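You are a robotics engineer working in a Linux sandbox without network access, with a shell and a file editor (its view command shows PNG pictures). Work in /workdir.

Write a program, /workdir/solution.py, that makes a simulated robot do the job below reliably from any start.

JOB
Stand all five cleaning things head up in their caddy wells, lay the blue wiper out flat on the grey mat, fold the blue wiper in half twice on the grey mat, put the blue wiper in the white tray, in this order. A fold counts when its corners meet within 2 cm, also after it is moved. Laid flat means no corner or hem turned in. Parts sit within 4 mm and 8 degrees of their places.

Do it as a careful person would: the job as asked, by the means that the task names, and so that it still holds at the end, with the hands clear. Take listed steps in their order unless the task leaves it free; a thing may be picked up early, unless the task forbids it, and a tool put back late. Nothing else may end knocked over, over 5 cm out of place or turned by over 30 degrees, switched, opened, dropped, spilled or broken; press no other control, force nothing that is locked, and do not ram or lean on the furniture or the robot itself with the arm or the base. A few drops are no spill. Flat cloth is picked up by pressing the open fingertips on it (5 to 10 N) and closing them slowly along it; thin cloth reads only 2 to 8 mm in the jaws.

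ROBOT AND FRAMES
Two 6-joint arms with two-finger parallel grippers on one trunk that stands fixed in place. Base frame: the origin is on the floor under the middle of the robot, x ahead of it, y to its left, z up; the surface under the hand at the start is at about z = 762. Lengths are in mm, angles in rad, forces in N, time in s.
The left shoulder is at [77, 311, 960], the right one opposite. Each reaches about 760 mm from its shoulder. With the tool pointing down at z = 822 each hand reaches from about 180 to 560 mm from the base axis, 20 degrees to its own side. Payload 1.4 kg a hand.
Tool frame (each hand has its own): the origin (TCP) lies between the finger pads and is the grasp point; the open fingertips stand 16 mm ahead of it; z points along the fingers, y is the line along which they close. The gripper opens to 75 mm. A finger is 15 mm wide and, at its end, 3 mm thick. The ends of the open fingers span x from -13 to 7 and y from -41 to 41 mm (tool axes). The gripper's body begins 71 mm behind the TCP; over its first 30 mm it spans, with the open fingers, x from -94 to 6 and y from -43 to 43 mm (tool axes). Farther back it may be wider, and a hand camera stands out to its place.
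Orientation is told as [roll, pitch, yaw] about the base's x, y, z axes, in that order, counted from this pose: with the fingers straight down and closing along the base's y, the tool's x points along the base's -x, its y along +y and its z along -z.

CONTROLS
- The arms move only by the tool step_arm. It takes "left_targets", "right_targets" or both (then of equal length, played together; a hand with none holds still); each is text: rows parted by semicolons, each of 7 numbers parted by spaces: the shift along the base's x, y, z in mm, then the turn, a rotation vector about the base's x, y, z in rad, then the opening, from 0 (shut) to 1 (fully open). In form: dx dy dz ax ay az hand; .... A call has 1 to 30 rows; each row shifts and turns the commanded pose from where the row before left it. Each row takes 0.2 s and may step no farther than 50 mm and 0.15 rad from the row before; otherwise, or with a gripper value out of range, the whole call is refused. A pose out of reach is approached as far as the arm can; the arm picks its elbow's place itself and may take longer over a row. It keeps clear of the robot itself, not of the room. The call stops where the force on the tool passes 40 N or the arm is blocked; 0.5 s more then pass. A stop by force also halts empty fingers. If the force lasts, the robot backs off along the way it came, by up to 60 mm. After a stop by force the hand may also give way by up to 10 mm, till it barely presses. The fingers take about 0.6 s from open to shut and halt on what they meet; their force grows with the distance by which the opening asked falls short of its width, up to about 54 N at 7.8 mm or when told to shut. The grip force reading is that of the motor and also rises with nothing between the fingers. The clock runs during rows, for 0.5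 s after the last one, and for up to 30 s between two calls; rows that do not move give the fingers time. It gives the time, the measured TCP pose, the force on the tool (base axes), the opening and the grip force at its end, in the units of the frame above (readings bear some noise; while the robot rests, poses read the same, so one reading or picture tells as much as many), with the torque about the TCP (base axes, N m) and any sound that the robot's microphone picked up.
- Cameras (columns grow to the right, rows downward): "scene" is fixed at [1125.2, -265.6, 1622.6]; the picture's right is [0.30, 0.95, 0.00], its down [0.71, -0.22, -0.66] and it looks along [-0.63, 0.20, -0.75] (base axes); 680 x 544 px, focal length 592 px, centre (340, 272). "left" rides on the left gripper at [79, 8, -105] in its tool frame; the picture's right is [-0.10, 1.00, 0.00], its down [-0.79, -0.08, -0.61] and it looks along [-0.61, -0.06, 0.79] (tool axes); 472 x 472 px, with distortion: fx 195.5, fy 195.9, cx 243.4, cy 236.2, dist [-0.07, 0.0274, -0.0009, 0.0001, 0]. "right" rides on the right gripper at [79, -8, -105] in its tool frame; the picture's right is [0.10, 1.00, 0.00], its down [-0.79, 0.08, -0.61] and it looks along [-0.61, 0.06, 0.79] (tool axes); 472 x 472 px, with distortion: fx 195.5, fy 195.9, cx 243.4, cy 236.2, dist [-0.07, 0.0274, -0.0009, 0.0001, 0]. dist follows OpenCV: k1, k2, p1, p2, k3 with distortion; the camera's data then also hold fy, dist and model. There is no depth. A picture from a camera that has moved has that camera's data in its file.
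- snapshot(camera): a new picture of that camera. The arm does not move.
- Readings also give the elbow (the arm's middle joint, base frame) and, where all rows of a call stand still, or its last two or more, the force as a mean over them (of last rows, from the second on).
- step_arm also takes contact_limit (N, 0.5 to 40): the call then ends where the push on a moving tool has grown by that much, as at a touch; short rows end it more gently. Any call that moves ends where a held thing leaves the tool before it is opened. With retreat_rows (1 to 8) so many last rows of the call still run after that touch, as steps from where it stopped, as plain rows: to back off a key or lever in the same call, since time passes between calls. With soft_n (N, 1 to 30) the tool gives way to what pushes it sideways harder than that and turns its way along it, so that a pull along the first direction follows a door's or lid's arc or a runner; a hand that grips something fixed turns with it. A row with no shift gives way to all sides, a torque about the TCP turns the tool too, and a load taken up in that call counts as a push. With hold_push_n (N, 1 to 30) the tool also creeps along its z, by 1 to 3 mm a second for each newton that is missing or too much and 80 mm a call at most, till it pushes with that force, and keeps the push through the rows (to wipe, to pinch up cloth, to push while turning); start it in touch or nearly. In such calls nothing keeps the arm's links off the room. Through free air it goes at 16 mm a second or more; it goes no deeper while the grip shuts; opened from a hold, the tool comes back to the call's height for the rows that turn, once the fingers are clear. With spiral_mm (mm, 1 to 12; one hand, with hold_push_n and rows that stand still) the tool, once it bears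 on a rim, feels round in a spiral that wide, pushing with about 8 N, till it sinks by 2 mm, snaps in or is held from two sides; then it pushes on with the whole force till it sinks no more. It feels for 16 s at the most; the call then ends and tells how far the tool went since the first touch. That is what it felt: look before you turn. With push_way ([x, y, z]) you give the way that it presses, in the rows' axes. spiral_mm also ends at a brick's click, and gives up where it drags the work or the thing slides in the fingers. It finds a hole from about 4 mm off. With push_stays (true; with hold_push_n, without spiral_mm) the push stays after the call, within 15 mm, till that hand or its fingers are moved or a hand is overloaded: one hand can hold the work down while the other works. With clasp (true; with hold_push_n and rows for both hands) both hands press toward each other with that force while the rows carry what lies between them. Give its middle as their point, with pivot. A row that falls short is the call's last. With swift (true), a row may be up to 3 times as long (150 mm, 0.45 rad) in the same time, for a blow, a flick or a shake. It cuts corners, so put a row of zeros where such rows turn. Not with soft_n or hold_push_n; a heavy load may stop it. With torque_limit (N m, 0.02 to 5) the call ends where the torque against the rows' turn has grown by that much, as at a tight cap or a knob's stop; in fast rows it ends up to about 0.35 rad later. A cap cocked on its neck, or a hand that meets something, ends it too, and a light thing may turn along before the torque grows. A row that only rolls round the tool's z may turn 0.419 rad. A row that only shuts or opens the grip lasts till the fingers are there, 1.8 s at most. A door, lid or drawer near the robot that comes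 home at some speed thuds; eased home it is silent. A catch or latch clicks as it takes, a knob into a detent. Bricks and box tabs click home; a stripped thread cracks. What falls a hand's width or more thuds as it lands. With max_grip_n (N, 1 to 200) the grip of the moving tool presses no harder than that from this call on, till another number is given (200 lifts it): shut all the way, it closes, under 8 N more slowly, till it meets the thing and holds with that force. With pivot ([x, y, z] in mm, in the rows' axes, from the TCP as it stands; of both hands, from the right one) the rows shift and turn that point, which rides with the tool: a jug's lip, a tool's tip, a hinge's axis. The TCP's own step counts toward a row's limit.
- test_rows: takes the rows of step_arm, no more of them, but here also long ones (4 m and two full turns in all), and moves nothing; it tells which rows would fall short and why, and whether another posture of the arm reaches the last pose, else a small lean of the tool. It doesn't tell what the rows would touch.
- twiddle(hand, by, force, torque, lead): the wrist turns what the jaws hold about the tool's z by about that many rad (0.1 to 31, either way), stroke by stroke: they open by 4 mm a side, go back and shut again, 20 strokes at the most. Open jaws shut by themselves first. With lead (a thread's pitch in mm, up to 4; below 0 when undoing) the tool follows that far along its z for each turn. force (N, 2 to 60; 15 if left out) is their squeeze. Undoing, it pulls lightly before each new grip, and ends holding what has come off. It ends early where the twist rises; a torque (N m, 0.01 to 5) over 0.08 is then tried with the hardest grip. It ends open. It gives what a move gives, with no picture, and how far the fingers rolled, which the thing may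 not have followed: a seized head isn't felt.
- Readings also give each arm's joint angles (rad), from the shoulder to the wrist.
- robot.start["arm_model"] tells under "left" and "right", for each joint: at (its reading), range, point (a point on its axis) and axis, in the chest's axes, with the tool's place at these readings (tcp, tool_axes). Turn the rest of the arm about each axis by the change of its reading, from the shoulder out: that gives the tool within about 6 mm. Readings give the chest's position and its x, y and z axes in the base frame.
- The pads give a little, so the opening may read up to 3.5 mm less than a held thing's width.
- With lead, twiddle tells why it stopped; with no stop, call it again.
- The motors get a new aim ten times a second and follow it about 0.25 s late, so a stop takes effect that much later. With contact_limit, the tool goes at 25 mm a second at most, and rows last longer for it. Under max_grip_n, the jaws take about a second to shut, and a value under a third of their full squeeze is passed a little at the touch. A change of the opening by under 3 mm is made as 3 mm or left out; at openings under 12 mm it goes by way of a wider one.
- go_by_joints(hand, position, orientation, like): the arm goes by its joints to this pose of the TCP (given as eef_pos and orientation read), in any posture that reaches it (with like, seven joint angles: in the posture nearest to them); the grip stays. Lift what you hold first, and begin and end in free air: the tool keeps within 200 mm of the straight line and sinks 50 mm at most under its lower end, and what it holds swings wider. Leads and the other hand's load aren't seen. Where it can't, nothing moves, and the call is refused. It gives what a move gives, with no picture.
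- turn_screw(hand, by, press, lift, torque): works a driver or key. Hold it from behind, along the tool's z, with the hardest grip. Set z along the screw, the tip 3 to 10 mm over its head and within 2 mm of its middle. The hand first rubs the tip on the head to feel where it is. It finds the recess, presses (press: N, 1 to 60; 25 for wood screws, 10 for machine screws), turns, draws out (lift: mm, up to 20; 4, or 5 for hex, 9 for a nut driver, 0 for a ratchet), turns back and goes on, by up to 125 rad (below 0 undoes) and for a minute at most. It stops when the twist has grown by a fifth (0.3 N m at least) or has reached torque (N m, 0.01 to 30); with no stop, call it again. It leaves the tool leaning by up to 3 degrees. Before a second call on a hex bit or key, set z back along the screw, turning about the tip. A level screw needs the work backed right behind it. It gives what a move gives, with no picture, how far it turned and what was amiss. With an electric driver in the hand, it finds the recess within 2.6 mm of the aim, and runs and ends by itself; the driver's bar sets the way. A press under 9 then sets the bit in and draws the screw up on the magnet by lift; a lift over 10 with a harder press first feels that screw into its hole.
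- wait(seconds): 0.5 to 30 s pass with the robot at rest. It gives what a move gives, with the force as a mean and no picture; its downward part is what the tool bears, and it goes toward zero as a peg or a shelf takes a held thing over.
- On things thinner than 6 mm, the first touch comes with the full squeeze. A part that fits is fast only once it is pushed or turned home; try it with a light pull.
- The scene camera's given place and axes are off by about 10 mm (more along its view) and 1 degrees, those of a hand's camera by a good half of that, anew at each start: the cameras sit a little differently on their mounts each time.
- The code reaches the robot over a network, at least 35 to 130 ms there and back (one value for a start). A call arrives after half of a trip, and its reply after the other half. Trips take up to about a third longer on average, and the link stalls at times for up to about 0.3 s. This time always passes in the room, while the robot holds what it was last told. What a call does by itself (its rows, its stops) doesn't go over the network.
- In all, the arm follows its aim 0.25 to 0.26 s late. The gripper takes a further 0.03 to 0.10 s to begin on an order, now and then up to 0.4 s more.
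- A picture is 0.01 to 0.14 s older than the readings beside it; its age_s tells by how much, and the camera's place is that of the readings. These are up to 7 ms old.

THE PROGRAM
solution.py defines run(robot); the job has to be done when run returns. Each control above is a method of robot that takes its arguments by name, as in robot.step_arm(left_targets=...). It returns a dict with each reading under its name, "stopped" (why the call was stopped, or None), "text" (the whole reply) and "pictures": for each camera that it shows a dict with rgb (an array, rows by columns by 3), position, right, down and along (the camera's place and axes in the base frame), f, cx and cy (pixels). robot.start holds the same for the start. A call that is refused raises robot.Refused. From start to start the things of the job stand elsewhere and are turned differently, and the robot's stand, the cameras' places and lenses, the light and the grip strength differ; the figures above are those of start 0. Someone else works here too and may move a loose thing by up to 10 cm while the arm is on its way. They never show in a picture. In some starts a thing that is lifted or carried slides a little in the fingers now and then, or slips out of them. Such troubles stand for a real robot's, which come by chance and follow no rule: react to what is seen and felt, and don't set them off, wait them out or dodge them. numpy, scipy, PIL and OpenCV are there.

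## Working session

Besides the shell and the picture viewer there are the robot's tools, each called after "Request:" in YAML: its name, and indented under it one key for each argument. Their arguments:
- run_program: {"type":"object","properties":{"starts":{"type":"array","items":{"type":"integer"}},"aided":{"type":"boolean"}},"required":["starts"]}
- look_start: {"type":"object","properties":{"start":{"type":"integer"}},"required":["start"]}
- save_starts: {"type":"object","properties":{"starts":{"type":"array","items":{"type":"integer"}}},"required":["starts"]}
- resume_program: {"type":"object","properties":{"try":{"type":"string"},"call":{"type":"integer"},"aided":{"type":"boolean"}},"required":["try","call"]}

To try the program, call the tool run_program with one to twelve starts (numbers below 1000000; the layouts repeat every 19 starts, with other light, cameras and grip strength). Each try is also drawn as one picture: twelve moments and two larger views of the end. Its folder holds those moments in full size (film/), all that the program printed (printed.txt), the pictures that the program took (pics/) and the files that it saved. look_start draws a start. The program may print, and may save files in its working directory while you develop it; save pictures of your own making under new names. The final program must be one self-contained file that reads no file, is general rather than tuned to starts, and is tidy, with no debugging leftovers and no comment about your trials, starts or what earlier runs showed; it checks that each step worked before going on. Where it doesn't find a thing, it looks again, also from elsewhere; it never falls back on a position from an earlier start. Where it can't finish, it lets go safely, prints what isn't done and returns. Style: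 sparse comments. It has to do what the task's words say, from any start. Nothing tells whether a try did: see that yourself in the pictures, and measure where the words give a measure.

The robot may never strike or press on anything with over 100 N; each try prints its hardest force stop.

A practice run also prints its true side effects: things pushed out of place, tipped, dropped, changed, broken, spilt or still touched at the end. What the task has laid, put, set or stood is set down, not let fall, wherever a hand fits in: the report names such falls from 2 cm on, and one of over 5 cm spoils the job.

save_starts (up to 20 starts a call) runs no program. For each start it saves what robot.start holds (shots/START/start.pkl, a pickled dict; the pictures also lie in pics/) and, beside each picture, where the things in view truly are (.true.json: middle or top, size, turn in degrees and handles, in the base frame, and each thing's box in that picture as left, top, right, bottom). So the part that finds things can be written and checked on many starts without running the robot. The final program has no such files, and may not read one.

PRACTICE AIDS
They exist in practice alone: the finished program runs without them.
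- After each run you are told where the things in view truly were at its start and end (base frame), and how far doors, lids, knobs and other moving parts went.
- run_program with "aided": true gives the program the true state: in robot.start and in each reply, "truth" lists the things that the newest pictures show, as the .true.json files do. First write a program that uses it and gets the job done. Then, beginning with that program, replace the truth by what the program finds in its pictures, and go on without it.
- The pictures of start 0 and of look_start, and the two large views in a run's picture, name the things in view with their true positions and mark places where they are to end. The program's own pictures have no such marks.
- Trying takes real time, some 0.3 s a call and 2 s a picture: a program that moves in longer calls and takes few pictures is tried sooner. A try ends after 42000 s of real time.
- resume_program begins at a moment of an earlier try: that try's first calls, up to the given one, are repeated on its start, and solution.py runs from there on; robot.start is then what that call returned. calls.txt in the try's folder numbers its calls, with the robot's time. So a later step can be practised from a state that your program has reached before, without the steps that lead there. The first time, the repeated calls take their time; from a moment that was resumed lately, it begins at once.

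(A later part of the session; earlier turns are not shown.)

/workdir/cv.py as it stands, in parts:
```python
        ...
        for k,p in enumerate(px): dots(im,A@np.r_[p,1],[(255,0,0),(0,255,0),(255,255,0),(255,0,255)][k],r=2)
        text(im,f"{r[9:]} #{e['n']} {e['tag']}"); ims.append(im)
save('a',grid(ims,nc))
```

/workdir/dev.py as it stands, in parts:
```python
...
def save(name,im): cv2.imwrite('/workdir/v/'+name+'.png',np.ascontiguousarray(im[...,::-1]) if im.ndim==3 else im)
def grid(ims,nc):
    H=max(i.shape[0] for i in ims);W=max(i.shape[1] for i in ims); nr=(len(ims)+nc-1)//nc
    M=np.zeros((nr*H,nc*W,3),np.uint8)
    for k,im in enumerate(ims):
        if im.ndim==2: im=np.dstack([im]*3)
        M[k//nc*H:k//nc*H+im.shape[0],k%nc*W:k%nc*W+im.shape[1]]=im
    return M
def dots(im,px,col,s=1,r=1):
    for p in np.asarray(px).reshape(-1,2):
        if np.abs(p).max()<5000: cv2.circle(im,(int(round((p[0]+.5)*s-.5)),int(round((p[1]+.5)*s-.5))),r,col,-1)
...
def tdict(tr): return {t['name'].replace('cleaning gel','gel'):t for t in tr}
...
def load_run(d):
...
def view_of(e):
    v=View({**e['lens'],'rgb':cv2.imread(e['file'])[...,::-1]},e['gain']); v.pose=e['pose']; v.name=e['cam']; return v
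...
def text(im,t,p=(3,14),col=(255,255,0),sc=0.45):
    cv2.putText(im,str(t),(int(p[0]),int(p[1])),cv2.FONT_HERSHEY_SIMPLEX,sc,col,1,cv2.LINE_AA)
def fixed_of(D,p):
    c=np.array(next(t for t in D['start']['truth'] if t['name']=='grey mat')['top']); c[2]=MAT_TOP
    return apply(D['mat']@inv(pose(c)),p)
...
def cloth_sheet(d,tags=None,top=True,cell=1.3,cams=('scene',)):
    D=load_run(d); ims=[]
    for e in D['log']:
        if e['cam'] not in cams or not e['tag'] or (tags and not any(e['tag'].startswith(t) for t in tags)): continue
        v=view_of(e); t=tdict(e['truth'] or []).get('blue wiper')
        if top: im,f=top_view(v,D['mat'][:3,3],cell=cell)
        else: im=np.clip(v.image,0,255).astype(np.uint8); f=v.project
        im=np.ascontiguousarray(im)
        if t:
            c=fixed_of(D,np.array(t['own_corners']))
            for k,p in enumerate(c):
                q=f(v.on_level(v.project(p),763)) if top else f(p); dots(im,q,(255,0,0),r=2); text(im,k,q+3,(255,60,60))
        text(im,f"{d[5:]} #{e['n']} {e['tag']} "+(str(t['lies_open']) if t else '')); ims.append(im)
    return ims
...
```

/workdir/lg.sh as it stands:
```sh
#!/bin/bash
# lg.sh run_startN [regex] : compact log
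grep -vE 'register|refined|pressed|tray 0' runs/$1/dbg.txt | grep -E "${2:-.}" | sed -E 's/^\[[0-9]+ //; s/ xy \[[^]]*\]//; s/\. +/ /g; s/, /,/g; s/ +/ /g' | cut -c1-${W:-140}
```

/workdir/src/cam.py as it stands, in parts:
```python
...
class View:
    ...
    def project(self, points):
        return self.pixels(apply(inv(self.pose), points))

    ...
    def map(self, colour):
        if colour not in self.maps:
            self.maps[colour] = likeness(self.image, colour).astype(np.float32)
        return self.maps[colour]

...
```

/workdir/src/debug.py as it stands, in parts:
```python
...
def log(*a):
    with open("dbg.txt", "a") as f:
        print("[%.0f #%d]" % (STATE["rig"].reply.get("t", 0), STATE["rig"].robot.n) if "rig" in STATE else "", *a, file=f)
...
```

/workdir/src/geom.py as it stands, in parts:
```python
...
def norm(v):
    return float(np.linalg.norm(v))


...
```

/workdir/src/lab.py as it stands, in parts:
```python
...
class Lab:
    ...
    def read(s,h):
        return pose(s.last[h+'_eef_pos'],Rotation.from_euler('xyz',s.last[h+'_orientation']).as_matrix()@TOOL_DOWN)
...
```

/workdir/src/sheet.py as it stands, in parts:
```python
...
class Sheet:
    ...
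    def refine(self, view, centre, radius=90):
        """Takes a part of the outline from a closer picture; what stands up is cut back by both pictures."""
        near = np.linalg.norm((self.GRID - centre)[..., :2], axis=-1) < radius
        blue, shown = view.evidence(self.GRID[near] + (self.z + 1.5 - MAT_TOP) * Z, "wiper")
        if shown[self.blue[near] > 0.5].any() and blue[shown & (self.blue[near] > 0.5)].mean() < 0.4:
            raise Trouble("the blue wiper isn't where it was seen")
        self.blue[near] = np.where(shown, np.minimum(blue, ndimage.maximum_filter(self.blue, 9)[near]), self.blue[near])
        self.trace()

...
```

```bash
cd /workdir; W=170 ./lg.sh 118_start84 'PAIRS|NOTE|Error'; W=420 python3 cv.py 4 380 118_84:0-999/plough,under,shut
```

```text
#449] PAIRS 1 [2 3.] rel [[0,0,2],[-28,293,2],[-26,291,2],[1,2,3]]
#449] NOTE misfit 4 22 [19 4 2 5.] True [ 403 -105 794.] 0.07
#452] NOTE peer 0.2 0.6
#455] NOTE peer -0.8 0.6
#458] NOTE peer -1.57 0.0
#462] NOTE peer -1.57 0.7
#465] NOTE peer -2.2 0.0
#469] NOTE peer -2.1 0.5
#472] NOTE [-5.1 0.7 -1.1] [-0.7 -1.2 2.5]
#474] NOTE [-4.9 1.7 0.2] [-1.5 -1.2 2.6]
#476] NOTE [-11.7 2.1 0.3] [-2 -0.8 3.4]
#478] NOTE [-9.2 3.5 0.2] [-2.6 -2.9 4.9]
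#480] NOTE [-14.2 2 0.3] [-3.3 -2.3 3.2]
#482] NOTE under [-8.2 -1.1 -0.6] [-1.6 -2.6 2.9]
#485] NOTE clamp 2.1
#485] NOTE course 1.15 back 40 x -71 29
#487] PAIRS drawn [2 2.] rel [[0,0,16],[-18,297,2],[-16,296,2],[0,2,17]]
#491] NOTE z axis [ 4.3 0.7 -9 ] [-68 -37 22.5]
#498] PAIRS 2 [13 15 2 2 15 17.] rel [[0,0,2],[2,-13,2],[4,-14,2],[-1,2,2]]
#498] NOTE misfit 6 5 [0 1 6 4.] True
#505] NOTE peer 0.2 0.6
#508] NOTE peer -0.8 0.6
#511] NOTE peer -1.57 0.0
#515] NOTE peer -1.57 0.7
#519] NOTE peer -2.2 0.0
#523] NOTE peer -2.1 0.5
```

View /workdir/v/a.png

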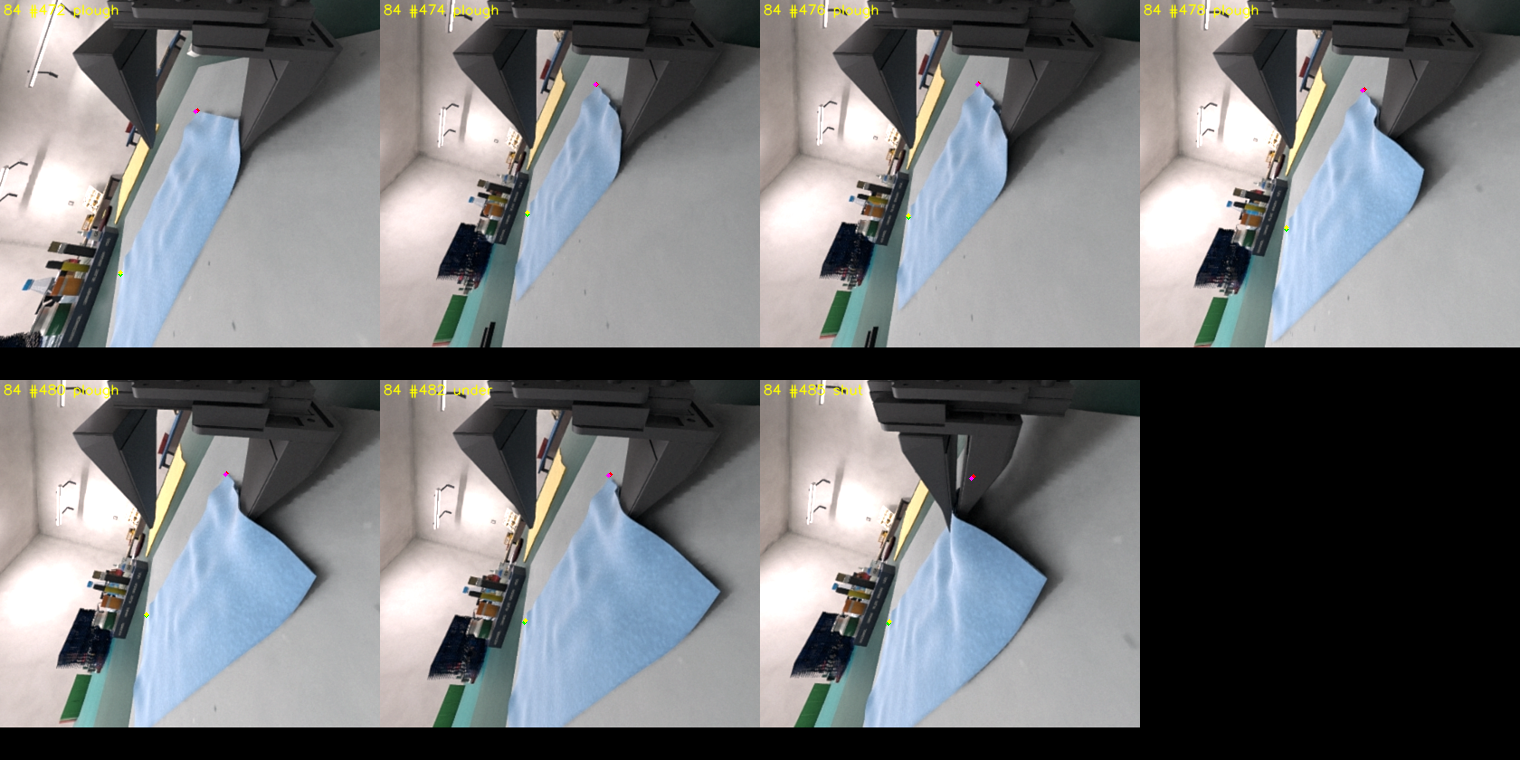

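```bash
cd /workdir && cat > pv.py <<'E'
# pv.py ncols size half run_start:lo-hi[/tags] ... : contrast-stretched crops round the true corner stack
exec(open('dev.py').read())
nc,S,H=int(sys.argv[1]),int(sys.argv[2]),float(sys.argv[3]); ims=[]
for a in sys.argv[4:]:
    a,_,tags=a.partition('/'); r,rg=a.split(':'); r=r.replace('_','_start'); D=load_run('runs/'+r)
    rgs=[list(map(int,x.split('-'))) for x in rg.split(',')]
    for e in D['log']:
        if e['cam']=='scene' or not any(x[0]<=e['n']<=x[-1] for x in rgs) or tags and e['tag'] not in tags.split(','): continue
        v=view_of(e); t=tdict(e['truth'] or []).get('blue wiper')
        if not t: continue
        c=fixed_of(D,np.array(t['own_corners'])); m=c[(c[:,0]+c[:,1]).argmax()]; px=v.project(c); h=H*195/norm(m-v.eye); o=v.project(m)-h; s=S/(2*h)
        A=np.array([[-1,0,S],[0,-1,S]])@np.array([[s,0,-o[0]*s],[0,s,-o[1]*s],[0,0,1]])
        im=cv2.warpAffine(v.raw,A,(S,S),flags=cv2.INTER_CUBIC).astype(float); lo,hi=np.percentile(im,[3,99.5]); im=np.clip((im-lo)/(hi-lo)*255,0,255).astype(np.uint8)
        for k,p in enumerate(px): dots(im,A@np.r_[p,1],[(255,0,0),(0,255,0),(255,255,0),(255,0,255)][k],r=2)
        text(im,f"{r[9:]} #{e['n']} {e['tag']}"); ims.append(im)
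save('a',grid(ims,nc))
E
python3 pv.py 6 280 50 118_84:0-999/peer1,peer2
```

```text
(no output)
```

View /workdir/v/a.png

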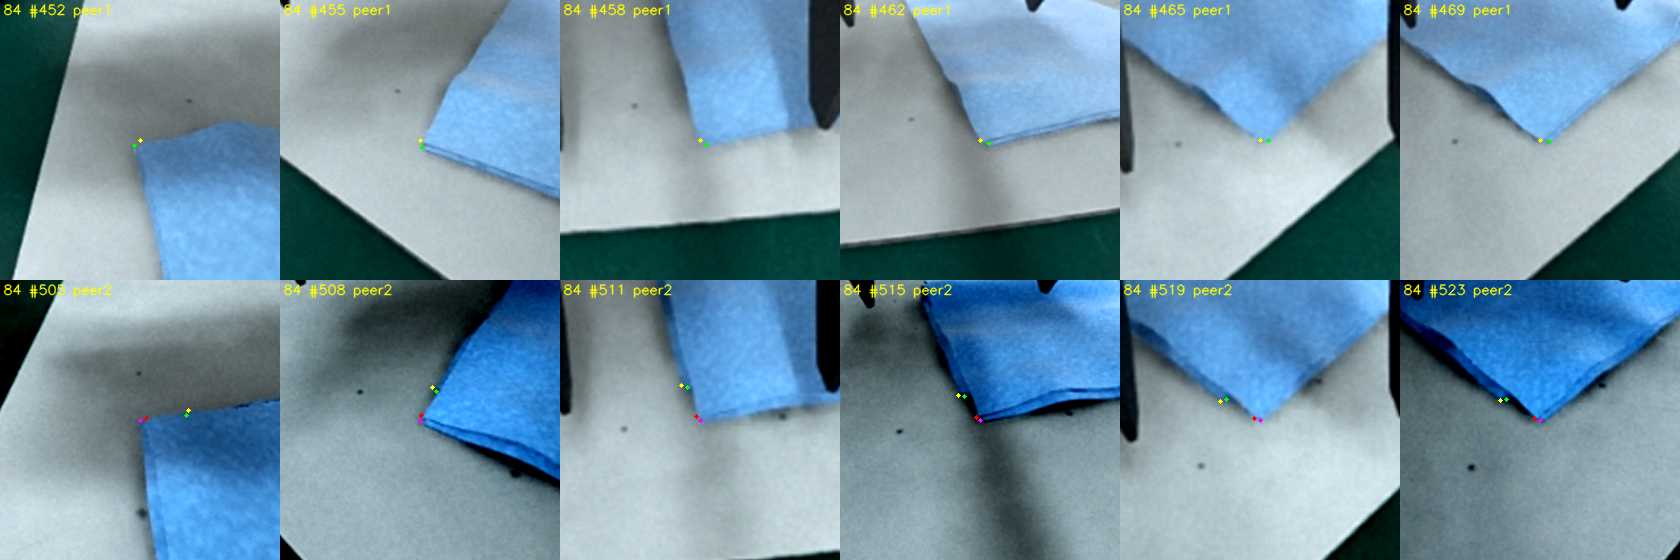

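```bash
cd /workdir
cat > t_3.py <<'E'
# transfer budget: top-bottom offset (packet frame) before scoop, after clamp, at gate, down, end
exec(open('dev.py').read())
import re
for d in sorted(sum([glob.glob('runs/%s_*'%r) for r in sys.argv[1:]],[])):
    if not os.path.exists(d+'/log.pkl'): continue
    D=load_run(d); L=D['log']; own=lambda e:(lambda t: t and fixed_of(D,np.array(t['own_corners'])))(tdict(e['truth'] or []).get('blue wiper'))
    rims={int(m[1]):m[2] for l in open(d+'/dbg.txt') if (m:=re.match(r'\[\d+ #(\d+)\] NOTE over rim.*\] (.*)',l))}
    for i,e in enumerate(L):
        if e['tag']=='gate' and L[i-1]['tag']!='gate':
            try:
                h=next(x for x in L[i::-1] if x['tag']=='half' and x['cam']=='scene'); c0=own(h); o=np.argsort(c0[:,1]); T,B=o[:2],o[2:]
                seq=[next(x for x in L[i::-1] if x['tag']==t) for t in ('packet','under','shut')]+[e]+[next(x for x in L[i:] if x['tag']==t) for t in ('down','packet')]
                print(d[14:],e['n'],*['(%3.0f,%3.0f)%3.0f'%(*(c[T].mean(0)-c[B].mean(0))[:2],np.linalg.norm(c[:,None]-c,axis=2).max()) for c in map(own,seq)],'B moved %.0f'%(own(seq[1])-own(seq[0]))[B].mean(0)[1],'gap %.1f'%seq[2]['gaps']['right'],next(v for k,v in rims.items() if k>e['n']))
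            except Exception as x: print(d,e['n'],'?',x)
E
python3 t_3.py 107 117; grep -h "TROUBLE there is no room" runs/117*/dbg.txt runs/107*/dbg.txt | cut -c1-190 | sed -E 's/TROUBLE there is no room//; s/the blue wiper//'
```

```text
runs/107_start57 439 ? 
runs/107_start63 812 ? 
runs/107_start64 316 ? 
runs/107_start69 389 ? 
runs/107_start71 320 ? 
runs/107_start73 360 ? 
runs/107_start74 318 ? 
runs/107_start74 564 ? 
78 659 ( -5,-12) 37 ( -3,-10) 35 ( -3,-11) 34 ( -2,-19) 36 ( -2,-23) 41 ( -2,-23) 40 B moved 47 gap 2.9 -10 -43 1.0 1.1
79 417 ( -4,  8) 12 ( -4,  9) 13 ( -3,  8) 12 ( -4,  8) 11 ( -3,  5)  8 ( -3,  4)  8 B moved 61 gap 2.6 -24 -62 1.0 1.1
79 599 ( 15, -3) 18 ( 16, -2) 19 ( 15, -3) 17 ( 16, -5) 19 ( 16, -5) 18 ( 15, -5) 18 B moved 18 gap 2.6 15 -34 1.0 1.1
79 866 ( -4,  5) 13 ( -5,  5) 13 ( -3,  6) 12 ( -3,  6) 11 ( -4,  7) 12 ( -4,  6) 12 B moved 18 gap 2.6 13 -14 1.0 1.1
80 392 ( -3, 15) 17 ( -5, 15) 18 ( -3, 16) 18 ( -4, 15) 16 ( -1, 11) 12 ( -1, 10) 11 B moved 29 gap 4.0 -11 -61 0.85 0.9
81 397 (  1,  3) 17 (  1,  3) 17 (  0,  5) 17 (  1,  5) 15 ( -3,  8) 18 ( -3,  5) 15 B moved 19 gap 2.7 8 -26 0.85 0.95
82 449 ( -6, -4) 12 ( -5, -5) 12 ( -4, -5) 12 ( -5, -8) 14 ( -2,-13) 18 ( -1,-13) 19 B moved 34 gap 3.5 -13 -33 1.0 1.05
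82 615 ( -5, -3) 16 ( -4, -4) 15 ( -2, -8) 19 ( -1,-12) 21 ( -0,-15) 23 ( -0,-15) 24 B moved 31 gap 3.8 -12 -29 1.0 1.05
84 607 (-26,-34) 80 (-27,-33) 79 (-29,-32) 80 (-18,-31) 79 (-20,-33) 83 (-20,-33) 83 B moved 61 gap 2.9 -25 -62 1.0 1.05
86 328 (  5,  0) 11 (  5,  1) 11 (  5,  1) 11 (  5, -0) 10 (  4, -0)  9 (  4, -0) 10 B moved 17 gap 2.3 3 -22 1.0 1.0
86 481 ( -8,  7) 14 ( -8,  7) 14 ( -7,  8) 15 ( -6,  8) 14 ( -7,  6) 10 ( -7,  5) 11 B moved 17 gap 2.6 2 -20 1.0 1.0
86 635 ( -8,  1) 11 ( -8, -0) 10 ( -7, -1) 11 ( -6, -3) 12 ( -6, -4) 11 ( -6, -4) 12 B moved 30 gap 3.6 -20 -31 1.0 1.0
88 745 ( -1,  9) 14 ( -2,  9) 14 ( -2,  9) 14 ( -3,  9) 15 ( -3,  7) 14 ( -2,  6) 13 B moved 46 gap 3.5 -20 -62 1.0 1.1
89 691 (-16,  9) 20 (-16,  9) 21 (-16, 11) 22 (-13, 16) 23 (-15, 14) 22 (-15, 13) 21 B moved 22 gap 2.7 -3 -3 0.85 0.95
91 327 ( -4,  4)  9 ( -4,  4)  9 ( -4,  5)  9 ( -4,  4)  8 ( -4,  4)  8 ( -5,  3)  9 B moved 19 gap 2.8 -5 -12 0.85 0.95
[449 #258]  to carry  r reach 0.15 26/27 j3 beam 328 room 140 alcohol dispenser; l reach 0.15 26/27 j3 beam 199 room 140 alcohol dispenser apart -4
[503 #281]  for the left arm l reach 0.15 20/21 j4 beam 159 room 136 caddy apart 227
[886 #492]  to carry  r reach 0.12 27/28 j3 beam 328 room 140 alcohol dispenser; l reach 0.11 27/28 j3 beam 159 room 140 alcohol dispenser apart 1
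[1010 #555]  to lay  down r reach 0.30 13/14 j2 beam 83 room 83 alcohol dispenser; l reach 0.32 0/14 j2 beam 82 room 82 alcohol dispenser apart -16
[1092 #591]  to carry  r reach 0.12 23/24 j3 beam 328 room 140 alcohol dispenser; l reach 0.12 23/24 j3 beam 268 room 140 alcohol dispenser apart 6
[1183 #638]  to lay  down r reach 0.30 12/14 j2 beam 83 room 83 alcohol dispenser; l reach 0.12 0/14 j2 beam 82 room 82 alcohol dispenser apart 0
[1098 #654]  for the left arm l reach 0.23 20/21 j4 beam 159 room 140 alcohol dispenser apart 233
[1174 #696]  to lay  down r reach 0.14 0/14 j2 beam 62 room 62 alcohol dispenser; l reach 0.16 0/14 j2 beam 64 room 64 alcohol dispenser apart -14
[472 #283]  to lay  down r reach 0.35 10/14 j2 beam 62 room 62 alcohol dispenser; l reach 0.35 0/14 j2 beam 64 room 64 alcohol dispenser apart 2
[884 #489]  to lay  down r reach 0.11 0/14 j2 beam 62 room 62 alcohol dispenser; l reach 0.25 0/14 j2 beam 64 room 64 alcohol dispenser apart -16
[1422 #751]  to lay  down r reach 0.11 0/14 j2 beam 62 room 62 alcohol dispenser; l reach 0.22 0/14 j2 beam 64 room 64 alcohol dispenser apart -21
[1002 #556]  to carry  r reach 0.14 19/28 j3 beam 328 room 140 alcohol dispenser; l reach 0.16 27/28 j3 beam 187 room 140 alcohol dispenser apart -5
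[1280 #690]  to lay  down r reach 0.16 11/14 j2 beam 62 room 62 alcohol dispenser; l reach 0.29 0/14 j2 beam 64 room 64 alcohol dispenser apart -3
[1003 #553]  to lay  down r reach 0.22 0/14 j2 beam 62 room 62 alcohol dispenser; l reach 0.33 0/14 j2 beam 64 room 64 alcohol dispenser apart -38
```

```bash
cd /workdir && cat > t_4.py <<'E'
# slanting history: corner miss, gap, hang length, lowest-to-corner, catch-to-corner, span, next open
import sys,re,glob,numpy as np
for d in sorted(sum([glob.glob('runs/%s_*'%r) for r in sys.argv[1:]],[])):
    out=[]; cur=None; op=None
    for l in open(d+'/dbg.txt'):
        near=lambda:'%.0f'%np.linalg.norm(eval(l[l.index('[['):]),axis=1).min()
        if m:=re.search(r'SURVEY open ([\d.]+)',l):
            op=m[1]
            if cur: out.append(' '.join(cur)+' >'+op[1:]); cur=None
        elif m:=re.search(r'#(\d+)\] CHOICE drag \[\d\] \[(\d+)',l): cur=['#'+m[1],'m'+m[2]]
        elif cur is None: continue
        elif m:=re.search(r'lifted right GAP ([\d.]+)',l): cur.append('g'+m[1])
        elif m:=re.search(r'NOTE tip \[.*?(-\d+)\.\]',l): cur.append('L%s/%s'%(m[1][1:],near()))
        elif m:=re.search(r'NOTE caught ([-\d.]+)',l): cur.append('c%s/%s'%(near(),m[1]))
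        elif m:=re.search(r'span (\d+)',l): cur.append('sp'+m[1])
        elif 'TROUBLE' in l: cur.append('!')
    print(d[14:],' | '.join(out))
E
python3 t_4.py 107 117
```

```text
57 #221 m2 g1.9 L294/7 c20/2.2 sp277 >.76 | #449 m1 g3.4 L191/254 ! >.15 | #479 m20 g3.4 L132/19 ! >.16 | #506 m56 g4.0 ! >.19 | #528 m58 g3.5 L200/24 c81/1.6 ! >.2 | #565 m1 g2.4 L292/13 c57/2.2 sp267 >.5 | #606 m11 g2.2 L292/10 c63/1.9 sp301 >.54 | #653 m82 g2.1 L225/17 c56/1.6 sp229 ! >.29 | #699 m76 g1.8 L294/12 c47/6.1 sp307 >.61
58 #243 m7 g2.0 L291/16 c31/2.0 sp279 >.38 | #288 m2 g2.0 L325/9 c79/1.8 sp320 >.52 | #372 m2 g2.2 L312/15 c42/2.0 sp284 >.37 | #416 m2 g2.4 L269/43 c74/2.2 sp244 >.43 | #461 m3 g2.2 L299/7 c75/1.8 sp304 >.56
59 #192 m60 g2.7 L293/7 c26/1.4 sp252 >.69 | #233 m38 g0.0 g1.7 L320/20 c29/2.2 sp266 >.75 | #291 m3 g2.0 L316/15 c44/0.0 L326/8 c50/1.7 sp303 >.6 | #353 m3 g2.0 L311/17 c25/2.7 sp285 >.36
63 #368 m21 g2.0 L281/26 c6/5.9 sp253 >.41 | #410 m0 g0.0 g2.6 L266/29 c67/2.0 sp254 >.48 | #463 m68 g2.3 L228/15 c39/0.0 L243/7 c34/0.0 L219/9 c59/0.0 L232/18 c46/1.7 sp195 ! >.29 | #562 m31 g1.7 L322/10 c63/0.0 L328/9 c68/1.3 sp329 >.6
64 #189 m35 g1.8 L292/19 c68/1.8 sp278 >.58
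66 #189 m7 g2.3 L312/13 c55/1.7 sp302 >.58 | #414 m0 g8.1 L316/28 c72/1.8 sp301 >.57 | #460 m19 g2.1 L312/9 c39/1.6 sp305 >.65
68 #221 m30 g2.0 L295/13 c69/1.6 sp322 >.67 | #386 m3 g2.0 L321/13 c70/1.8 sp298 >.61
69 #241 m2 g2.2 L263/27 c70/2.2 sp264 >.5
71 #189 m2 g1.7 L326/8 c49/1.9 sp311 >.6
73 #230 m28 g1.8 L315/9 c56/1.6 sp297 >.59
74 #190 m8 g2.0 L312/9 c58/1.6 sp297 >.59 | #328 m6 g4.0 L122/99 ! >.16 | #356 m132 g3.2 L127/23 ! >.16 | #384 m33 g4.4 ! >.18 | #405 m161 g3.6 L99/36 ! >.14 | #434 m25 g1.6 L261/64 c60/2.0 sp267 >.46
75 
77 
78 #189 m4 g2.0 L312/8 c33/7.0 sp273 >.36 | #230 m79 g2.5 L208/15 c57/2.5 ! >.22 | #267 m17 g2.2 ! >.27 | #288 m46 g2.1 L241/13 c59/1.5 sp261 >.44 | #333 m57 g2.7 L273/8 c38/2.8 sp249 >.37 | #377 m34 g2.0 L279/47 c64/2.1 sp262 >.64
79 #189 m12 g1.8 L321/14 c24/1.8 sp306 >.53 | #433 m2 g1.6 L317/14 c61/2.1 sp310 >.55 | #615 m6 g1.8 L319/16 c78/1.8 sp293 >.6
80 #249 m31 g1.8 L310/18 c34/1.8 sp307 >.58
81 #207 m8 g1.8 L322/15 c18/1.8 sp315 >.68 | #413 m1 g0.0 g1.6 L308/11 c50/6.1 sp261 >.36 | #464 m28 g2.9 L209/28 c2/1.6 ! >.22 | #501 m79 g2.2 L239/12 c75/0.0 L255/82 c67/2.3 sp221 ! >.24 | #564 m68 g2.0 L219/27 c83/2.2 ! >.21 | #600 m50 g3.4 L225/8 c45/2.0 sp237 ! >.21 | #647 m104 g2.2 L155/16 ! >.19
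82 #277 m23 g2.4 L293/17 c68/0.0 L281/34 c65/0.0 L287/11 c23/1.8 sp298 >.57 | #474 m3 g1.8 L329/27 c52/1.8 sp324 >.62 | #639 m2 g1.4 ! >.22 | #661 m41 g1.0 L225/20 c36/2.1 sp220 ! >.18 | #705 m14 g1.8 L269/12 c75/2.1 sp274 >.46
84 #229 m4 g2.1 L287/7 c45/2.1 sp277 >.35 | #274 m3 g2.3 L265/15 c73/1.9 sp255 >.31 | #319 m1 g1.9 L319/12 c48/0.0 L327/12 c55/2.1 sp323 >.62 | #469 m2 g1.7 L305/23 c84/1.9 sp303 >.57 | #623 m2 g1.7 L305/23 c64/0.0 L319/12 c57/1.7 sp300 >.56
86 #192 m31 g1.7 L322/9 c57/2.0 sp313 >.58 | #344 m3 g1.7 L316/29 c74/1.7 sp300 >.6 | #497 m4 g1.7 L308/23 c23/3.3 sp276 >.7
88 #563 m5 g2.3 L271/16 c68/0.1 L287/9 c63/0.0 L273/63 c75/1.9 sp268 >.56
89 #189 m14 g1.5 L338/6 c53/1.5 sp356 >.63 | #356 m8 g2.1 L316/12 c17/1.8 sp295 >.83 | #549 m2 g1.8 L320/20 c67/1.5 sp312 >.55
91 #189 m3 g1.7 L330/10 c33/6.4 sp313 >.61
94 #251 m30 g1.8 L289/23 c30/3.3 sp232 ! >.24 | #292 m49 g3.3 L177/25 ! >.17 | #321 m89 g2.2 L264/11 c56/1.8 sp254 >.52 | #364 m14 g2.0 L283/11 c55/2.0 sp276 >.49 | #409 m44 g2.0 L309/10 c45/1.8 sp299 >.45 | #454 m97 g2.4 L228/11 c42/2.2 sp213 ! >.26 | #498 m6 g3.3 L168/17 ! >.19 | #528 m59 g2.0 L185/14 ! >.22 | #557 m86 g1.8 L292/11 c63/2.2 sp261 >.36 | #597 m11 g2.0 L270/23 c56/2.0 sp264 >.58 | #670 m26 g3.1 L249/11 c57/1.5 sp246 >.43
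```

```bash
cd /workdir
python3 lt.py 117 | grep -E '^(77|82|88)' | cut -c1-1500; cat src/stow.py
```

```text
77(L1): |63 dis |86 tub cad[-7,-8,2] |109 bot |132 pen>-0 stood[0,0,0] |164 pen (#168 confirm pen s0.36 f58 u0.70[-53,-58,0]) cad[-2,3,6] home-11 |187 bru (#219 locate pen s0.15 f18 u0.24[-58,4,36] LOST) (#228 locate pen s0.08 f22 u0.21[-56,-6,35] LOST) (#237 locate pen s0.11 f13 u0.24[-59,4,34] LOST) (#246 locate pen s0.10 f30 u0.20[-57,-6,35] LOST) (#255 locate pen s0.10 f14 u0.25[-54,-3,34] LOST) (#264 locate pen s0.09 f27 u0.20[-58,-5,36] LOST) t446 LEFT ['flux pen'] [('pen', '-3', '-55', '-29', '116')]
82(L6): |63 bot |86 bru |109 pen b1.3 c5.7 #112 stop: the arm would meet the robot's body; short by 11.0 mm and 0 #114 stop: the arm would meet the robot's body; short by 5.0 mm and 0. #114 !the left hand was stopped cad[-7,2,0] |125 tub |148 dis rim[-2,1,-7] x |179 pen b1.3 c7.9 #182 stop: the arm would meet the robot's body; short by 8.0 mm and 0. #184 stop: the arm would meet the robot's body; short by 4.0 mm and 0. #184 !the left hand was stopped |195 pen>-0 b1.5 c8.5 #200 stop: the arm would meet the robot's body; short by 5.0 mm and 0. #200 !the left hand was stopped |211 pen>-0 b1.5 c8.8 stood[0,0,0] |243 pen t441 LEFT [] seats ok
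88(L12): |63 dis |86 bot |109 bru b0.9 c4.3 x rim[0,-1,-9] x #143 !the hand can't bring the board brush to its place stood[0,0,0] home5 |168 pen>-0 b1.5 c6.6 stood[0,0,0] |200 pen at[0,0,5] |223 tub |246 bru>1 b1.1 c5.2 stood[1,0,0] |278 bru rim[0,-1,-10] x rim[-1,-1,-13] x rim[0,0,-10] x rim[0,1,-11] x rim[-2,-1,-11] x rim[3,0,-4] x x rim[-2,1,-12] x rim[1,0,-12] x #377 !the board brush doesn't go into its well stood[0,0,-1] |402 bru rim[2,0,-11] x rim[1,0,-9] x rim[1,-1,-7] x rim[2,-1,-7] x x rim[3,0,-13] x rim[0,0,-12] x rim[1,1,-10] x rim[3,0,-16] x #504 !the board brush doesn't go into its well stood[-1,-1,-2] |529 bru rim[-1,0,-4] t1083 LEFT [] seats ok
def upright_of(T):
    """The pose of a round thing with its spin taken out."""
    axis = T[:3, 2]
    across = unit(np.cross(Y, axis) if axis[2] > 0.7 else np.cross(Z, axis))
    return pose(T[:3, 3], np.c_[across, np.cross(axis, across), axis])


class Stower:
    """Finds the cleaning things and stands them in their wells with the left hand."""

    LOOKS = ((330, 480, 990, -0.9, 0.1), (300, 300, 1000, 0, 0), (330, 150, 990, 0.9, 0.1), (490, 360, 970, 0.2, 0.4))
    MORE_LOOKS = ((420, 560, 960, 0.3, 0.3), (590, 300, 950, 0, 0.7), (480, 80, 960, 0.3, 0.4), (300, 60, 980, -0.6, 0.1))

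    def __init__(self, rig):
        self.rig, self.arm, self.solids = rig, rig.left, rig.solids
        self.held = None

    def others(self, name):
        return [body for other, body in self.solids.items() if other not in (name, "rest", "tray")]

    def locate_caddy(self, views, *more):
        """Finds the caddy, or corrects its pose and that of the things in it."""
        old, others = self.solids.get("caddy"), self.others("caddy") + list(more)
        body = old and refitted(views, old, others, 0.6)
        if not old or body.share < 0.6:
            left = FIELD[..., 1] > self.rig.mat.pose[1, 3] - 100
            boxes = likely_boxes(views, "slate", CADDY_HALF, TABLE + CADDY_TOP, np.arange(36) * np.pi / 36, left)
            boxes = [T for box in boxes for T in spun(box, FLIPS) if not old or T[:3, 0] @ old.pose[:3, 0] > 0]
            body = fitted(views, CADDY, boxes + [body.pose] if old else boxes, others, (10, 7, 4, 2, 2))
        compare(self.rig, "caddy", "caddy", body, body and old and (body.pose - old.pose)[:3, 3])  #DBG
        if not body or body.share < 0.4 or body.found < 30:
            return False
        for name in filter(self.seated, SHAPES):
            self.solids[name].pose = body.pose @ inv(old.pose) @ self.solids[name].pose
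        self.solids["caddy"] = body
        return True

    def locate(self, views, name):
        """Looks for a thing where it was last seen, and else all over these pictures."""
        shape, others, old = SHAPES[name], self.others(name), self.solids.pop(name, None)
        known = refitted(views, old or Body(shape, seat(self.solids["caddy"], name)), others, 0.4)
        bodies = [known] * int(known.share > 0.22 and known.support > 0.22)
        stowed = bodies and norm(known.pose[:3, 3] - seat(self.solids["caddy"], name)[:3, 3]) < 6
        if min(known.share, known.support) < (0.3 if stowed else 0.5):
            body = fitted(views, shape, likely_poses(views, name), others)
            bodies += [body] * bool(body and body.share > 0.38 and body.support > 0.35 and body.found > 35)
        compare(self.rig, "locate", name, max(bodies, key=merit) if bodies else known, "" if bodies else "LOST")  #DBG
        if bodies:
            self.note(name, max(bodies, key=merit))
        return bool(bodies)

    def note(self, name, body):
        if body.shape.round:
            body.pose = upright_of(body.pose)
        self.solids[name] = body
        if name == "board brush" and abs(body.pose[2, 2]) < 0.1 and abs(body.pose[2, 3] - TABLE - RAIL - 5) < 4:
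            rest = pose(level(apply(body.pose, 56 * Z)) + TABLE * Z, rot(bearing(np.cross(Z, body.pose[:3, 2])) * Z))
            self.solids.setdefault("rest", Body(REST, rest @ pose(-19 * X)))

    def survey(self):
        rig, arm, views = self.rig, self.arm, []
        STATE["tag"] = "find"  #DBG
        for looks in (self.LOOKS, self.MORE_LOOKS):
            for x, y, z, yaw, lean in looks:
                rig.travel(arm, leaned(arm, tool_pose((x, y, z), yaw, lean, yaw))[0], 1.0)
                views.append(rig.learn(arm) if len(arm.sightings) < 12 else rig.look(arm.side))
            views.append(rig.look("scene"))
            if self.locate_caddy(views) and all([self.locate(views, name) for name in SHAPES]):
                return
        if "caddy" not in self.solids:
            raise Trouble("the caddy isn't in sight")

    def seated(self, name):
        if name not in self.solids:
            return False
        off = inv(seat(self.solids["caddy"], name)) @ self.solids[name].pose
        return norm(off[:2, 3] + 45 * off[:2, 2]) < 5 and abs(off[2, 3]) < 5 and off[2, 2] > 0.98

    def confirm(self, views, name, surveyed):
        """Corrects a thing's pose by these pictures, which tell little about how far off a standing thing is."""
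        body = refitted(views, self.solids[name], self.others(name), 0.5)
        if body.share < 0.3 or min(body.support, support(views[-1:], body.shape, body.pose, self.others(name))) < 0.2:
            raise Trouble(f"the {name} isn't where it was seen")
        change, sight = (body.pose - surveyed)[:3, 3], unit(body.pose[:3, 3] - views[-1].eye)
        if surveyed[2, 2] > 0.7 and norm(change) < 12:
            body.pose = shifted(body.pose, (np.clip(change @ sight, -2.5, 2.5) - change @ sight) * sight)
        compare(self.rig, "confirm", name, body, "%.2f" % support(views[-1:], body.shape, body.pose, self.others(name)))  #DBG
        self.note(name, body)

    def descend(self, goal, heights, point=TIP):
        """Comes down in steps, each aimed beyond its goal by what the arm trailed in the one before; gives the last lag."""
        arm = self.arm
        lag = lambda: np.clip(apply(arm.aim, point) - apply(arm.pose, point), -12, 12)
        for height in heights:
            step = shifted(goal, height * Z)
            if not self.rig.move({arm: shifted(step, lag())}, 5) and norm(apply(arm.pose, point) - apply(step, point)) > 7:
                raise Trouble("the left hand was stopped")
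        return lag()

    def take(self, move):
        rig, arm, name, shape = self.rig, self.arm, move.name, SHAPES[move.name]
        goal = lambda: self.solids[name].pose @ move.spin @ move.grasp
        surveyed = self.solids[name].pose
        width, top = width_in(shape, move.grasp), apply(surveyed, shape.length * Z)[2]
        centres, radii = arm.balls(goal())
        near = max(top + 18 - tip_of(goal())[2], 40)
        STATE["tag"] = "hover"  #DBG
        high = TABLE + 140 - (centres[:-12, 2] - radii[:-12]).min()
        rig.travel(arm, leaned(arm, shifted(goal(), max(high, near + 20) * Z))[0], min(1.0, (width + WIDER) / 75))
        views = [rig.look(arm.side)]
        self.confirm(views, name, surveyed)
        rig.move({arm: leaned(arm, shifted(goal(), near * Z), margin=0.03)}, 20)
        views.append(rig.look(arm.side))
        self.confirm(views, name, surveyed)
        if not rig.allows({arm: [goal(), shifted(goal(), 20 * Z)]}, -3, skip=[name, "rest"]):
            raise Trouble(f"there is no room to take the {name}")
        self.descend(goal(), (near - 12, 14, 5, 0))
        log("at", arm.tip - tip_of(goal()), arm.force)  #DBG
        rig.grip({arm: 0.0}, 3, max_grip_n=SQUEEZE[name])
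        log("gap", arm.gap - width, arm.squeeze)  #DBG
        if abs(arm.gap - width + 1.5) > 4.5:
            raise Trouble(f"the fingers missed the {name}")
        # The jaws centre the thing and set it square to them.
        off = twist_between(np.eye(4), inv(arm.pose) @ goal()) * vec(1, 0, 1, 0, 1, 0)
        self.hold(self.solids.pop(name).shape, nudged(np.eye(4), off) @ inv(move.grasp))
        self.rise(70)

    def hold(self, shape, held):
        balls = filling(shape)
        self.held, self.arm.load = held, np.c_[apply(held, balls[:, :3]), balls[:, 3]]

    def check_hold(self, move):
        if self.arm.gap < 3:
            raise Trouble(f"the {move.name} has slipped out of the fingers")

    def in_hand(self, view, name):
        """The held thing as this picture shows it: where it was, unless it fits much better slid down or swung round."""
        arm = self.arm

        def fit(slide, shift, turn, reaches):
            T, lever = arm.pose @ self.held @ pose(-slide * Z), np.kron(np.eye(2), arm.pose[:3, :3])
            lever[:3, 3:] = np.cross(arm.pose[:3, :3].T, T[:3, 3] - arm.tip).T
            body = Body(SHAPES[name], T, lever @ spread_of((shift, 0.7, shift), (0.7, turn, 0.7)) @ lever.T)
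            align([view], [body], reaches, self.others(name))
            return body

        near = fit(0, 1.2, 1.5, (5, 3, 2, 2))
        if near.share > 0.72:
            return near
        far = max((fit(slide, 5, 12, (24, 16, 10, 6, 3, 2)[first:]) for slide in range(0, 50, 9) for first in (0, 3)), key=lambda body: body.found)
        return far if far.share > 0.36 and far.found > 1.25 * near.found + 3 else near

    def sight(self, move):
        """Measures in one picture how the thing sits in the hand and where its well is."""
        view = self.rig.look(self.arm.side)
        thing = self.in_hand(view, move.name)
        compare(self.rig, "sight0", move.name, thing, apply(inv(self.arm.pose), thing.pose[:3, 3]) - self.held[:3, 3])  #DBG
        self.hold(thing.shape, inv(self.arm.pose) @ thing.pose)
        if move.home and not self.locate_caddy([view], thing):
            raise Trouble("the caddy isn't where it was seen")

    def goal(self, move):
        return self.solids["caddy"].pose @ move.place @ inv(self.held)

    def bring(self, move):
        """Brings the thing over its place; gives the move, planned anew if the thing or the caddy has shifted too far."""
        rig, arm = self.rig, self.arm
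        # At first there is room for a thing that has slid down on the way.
        for height in (48, 25, 25, 25, 25)[int(norm(level(self.goal(move)[:3, 3] - arm.pose[:3, 3])) < 20):]:
            before = self.goal(move)
            STATE["tag"] = "sight"  #DBG
            rig.travel(arm, leaned(arm, shifted(before, (DEPTH + height) * Z), margin=0.04)[0])
            self.check_hold(move)
            self.sight(move)
            if not rig.allows({arm: [self.goal(move), shifted(self.goal(move), (DEPTH + 15) * Z)]}, -2, skip=["caddy"]):
                move = self.replan(move.name, move.home)
            elif height == 25 and norm(twist_between(before, self.goal(move)) * vec(1, 1, 1, 100, 100, 100)) < 5:
                return move
        raise Trouble(f"the hand can't bring the {move.name} to its place")

    def replan(self, name, home):
        stands = SHAPES[name].length < 100
        for targets in [None] if home else [free_places(self.rig, name, standing) for standing in (stands, not stands)]:
            move = Ways(self.rig, name, np.eye(4)[None], targets, grasp=inv(self.held)).best()
            if np.isfinite(move.cost):
                return move
        raise Trouble(f"the hand can't bring the {name} to its place")

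    def enter(self, move, attempt):
        """Dips one edge of the foot into the well, draws it against the wall and rights the thing, pressing lightly."""
        rig, arm, shape, foot = self.rig, self.arm, SHAPES[move.name], self.held[:3, 3]
        mouth = shifted(self.goal(move) @ self.held, DEPTH * Z + 1.8 * np.sqrt(attempt) * heading(2.4 * attempt))
        radius = norm(shape.sections[0][2])
        angle = 0.8 / np.sqrt(radius)

        def tilted(way, part, ahead, up, force=np.zeros(3)):
            return arm.pushing(nudged(mouth, np.r_[ahead * way + up * Z, part * angle * np.cross(Z, way)]) @ inv(self.held), force, foot)

        def ease(way):
            path = np.array([tilted(way, 1, -3, 15), tilted(way, 1, 0, -1, 1.5 * way - 2 * Z)])
            space = min(arm.chain.margin(arm.joints_for(path)).min() * 80, rig.clearance({arm: path}, skip=["caddy"]).min(), 6)
            return space - abs(abs(way @ path[0, :3, 1]) - attempt % 3 / 2) + 2 * min(arm.joints_for(path[0])[2], 1)

        way = max((heading(bearing(mouth[:3, 0]) + k * np.pi / 4) for k in range(1, 9, 1 if shape.round else 2)), key=ease)
        while angle > 0.1 and ease(way) < 2:
            angle *= 0.8
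        lag = self.descend(tilted(way, 1, -3, radius * angle), (14, 8, 5, 3), foot)
        log("rim", apply(arm.pose, foot) - apply(tilted(way, 1, -3, radius * angle + 3), foot), "way", way, "%.1f ease %.1f angle %.2f" % (way @ arm.pose[:3, 1], ease(way), angle))  #DBG
        stops = [tilted(way, 1, -3, 0, -Z), tilted(way, 1, 0, -1, 1.5 * way - 2 * Z), tilted(way, 0.3, 0, -2, way - 3 * Z), tilted(way, 0, 0, -3, -2.5 * Z)]
        rig.move({arm: [shifted(T, lag) for T in stops]}, 6)
        log("in", apply(arm.pose, foot) - mouth[:3, 3], arm.force)  #DBG
        return apply(arm.pose, foot)[2] < mouth[2, 3] - 6

    def set_down(self, move):
        rig, arm = self.rig, self.arm
        for attempt in range(9):
            move = self.bring(move)
            goal, foot = self.goal(move), self.held[:3, 3]
            short = lambda: apply(arm.pose, foot)[2] - apply(goal, foot)[2]
            if not move.home:
                self.descend(goal, (DEPTH, 16), foot)
                place = nudged(goal @ self.held, twist_between(arm.pose, arm.aim) * vec(0, 0, 0, 1, 1, 0))
                self.descend(place @ inv(self.held), (8, 3, -1, -3), foot)
                log("stood", np.degrees(twist_between(arm.pose, goal)[3:]))  #DBG
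            elif self.enter(move, attempt):
                goal = shifted(goal, level(apply(arm.pose, foot) - apply(goal, foot)) / 2)
                rig.move({arm: [goal, arm.pushing(shifted(goal, -3 * Z), -2 * Z, foot)]}, 6)
                if short() > 3:
                    log("WIGGLE", short())  #DBG
                    rocked = [nudged(goal, np.r_[-3 * Z + 4 * heading(k * np.pi / 2) * (k < 6), 0, 0, 0]) for k in range(7)]
                    rig.move({arm: [arm.pushing(T, -4 * Z, foot) for T in rocked]}, 6)
            log("home", apply(arm.pose, foot) - apply(self.goal(move), foot), arm.force)  #DBG
            self.check_hold(move)
            if short() < min(12 + 6 * attempt, 23) or not move.home:
                return self.release(move, self.goal(move) @ self.held)
            # A foot that meets the caddy too soon has slid down, or is farther from the camera than it seemed.
            early, sight = short() - DEPTH, foot - arm.mount[:3, 3]
            if early > 7:
                self.hold(SHAPES[move.name], self.held @ pose(-early * Z))
            elif early > 2:
                self.hold(SHAPES[move.name], shifted(self.held, -0.7 * early * sight / (arm.pose[2, :3] @ sight)))
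            self.rise(max(25 - early, 25))
        raise Trouble(f"the {move.name} doesn't go into its well")

    def release(self, move, place):
        rig, arm, shape = self.rig, self.arm, SHAPES[move.name]
        rig.move({arm: arm.pose}, 6)
        rig.grip({arm: min(1.0, (max(arm.gap, width_in(shape, move.grasp)) + 8) / 75)}, max_grip_n=200)
        self.note(move.name, Body(shape, place))
        self.held, arm.load = None, np.zeros((0, 4))
        self.rise(max(apply(place, shape.length * Z)[2] + 20 - arm.tip[2], 40))

    def rise(self, height):
        start = self.arm.pose
        self.rig.play({self.arm: leaned(self.arm, between(start, shifted(start, height * Z), 6), margin=0.03)})

    def let_go(self, move):
        """Sets the thing down on the mat, if the hand still has it, and draws the hand clear."""
        rig, arm = self.rig, self.arm
        if self.held is not None and arm.gap > 3:
            self.rise(35)
            with suppress(Trouble):
                return self.set_down(self.replan(move.name, False))
        if self.held is not None and arm.gap > 3:
            log("LAST RESORT", why())  #DBG
            low = np.min(apply(arm.pose, arm.load[:, :3])[:, 2] - arm.load[:, 3]) - MAT_TOP
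            goals = [shifted(arm.pose, level(T[:3, 3] - arm.tip) - low * Z) for T in free_places(rig, move.name, True)[::24]]
            for goal in [goal for goal in goals if rig.allows({arm: [goal, shifted(goal, 40 * Z)]})][:1]:
                with suppress(Trouble):
                    rig.travel(arm, shifted(goal, 40 * Z))
                    rig.move({arm: goal}, 5, contact_limit=12)
        if self.held is not None:
            self.release(move, arm.pose @ self.held)
        elif arm.opening < 0.1:
            self.release(move, self.solids[move.name].pose)

    def stow_all(self):
        """Gives the names of the things that aren't in their wells at the end."""
        failed, idle, unseated = [], 0, lambda: [name for name in SHAPES if not self.seated(name)]
        for left in range(12, -1, -1):
            self.survey()
            checkpoint(self.rig, "found")  #DBG
            if not unseated() or not left or idle == 2:
                break
            idle += 1
            while names := [name for name in unseated() if name in self.solids]:
                move = plan_moves(self.rig, names, failed)[0]
                log("MOVE", move.name, move.home, "cost %.1f lean %.1f h%.0f" % (move.cost, np.arctan2(-move.grasp[2, 0], -move.grasp[2, 2]), tip_of(move.grasp)[2]), 'up %.0f' % move.place[2, 2])  #DBG
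                if np.isinf(move.cost):
                    break
                idle = 0
                try:
                    self.take(move)
                    self.set_down(move)
                except Trouble as trouble:
                    log("TROUBLE", trouble, why()); STATE["tag"] = "trouble"; self.rig.look("left"); self.rig.look("scene")  #DBG
                    failed.append(move)
                    self.let_go(move)
                    break
                checkpoint(self.rig, "stowed")  #DBG
                if not move.home:
                    break
        return unseated()
```

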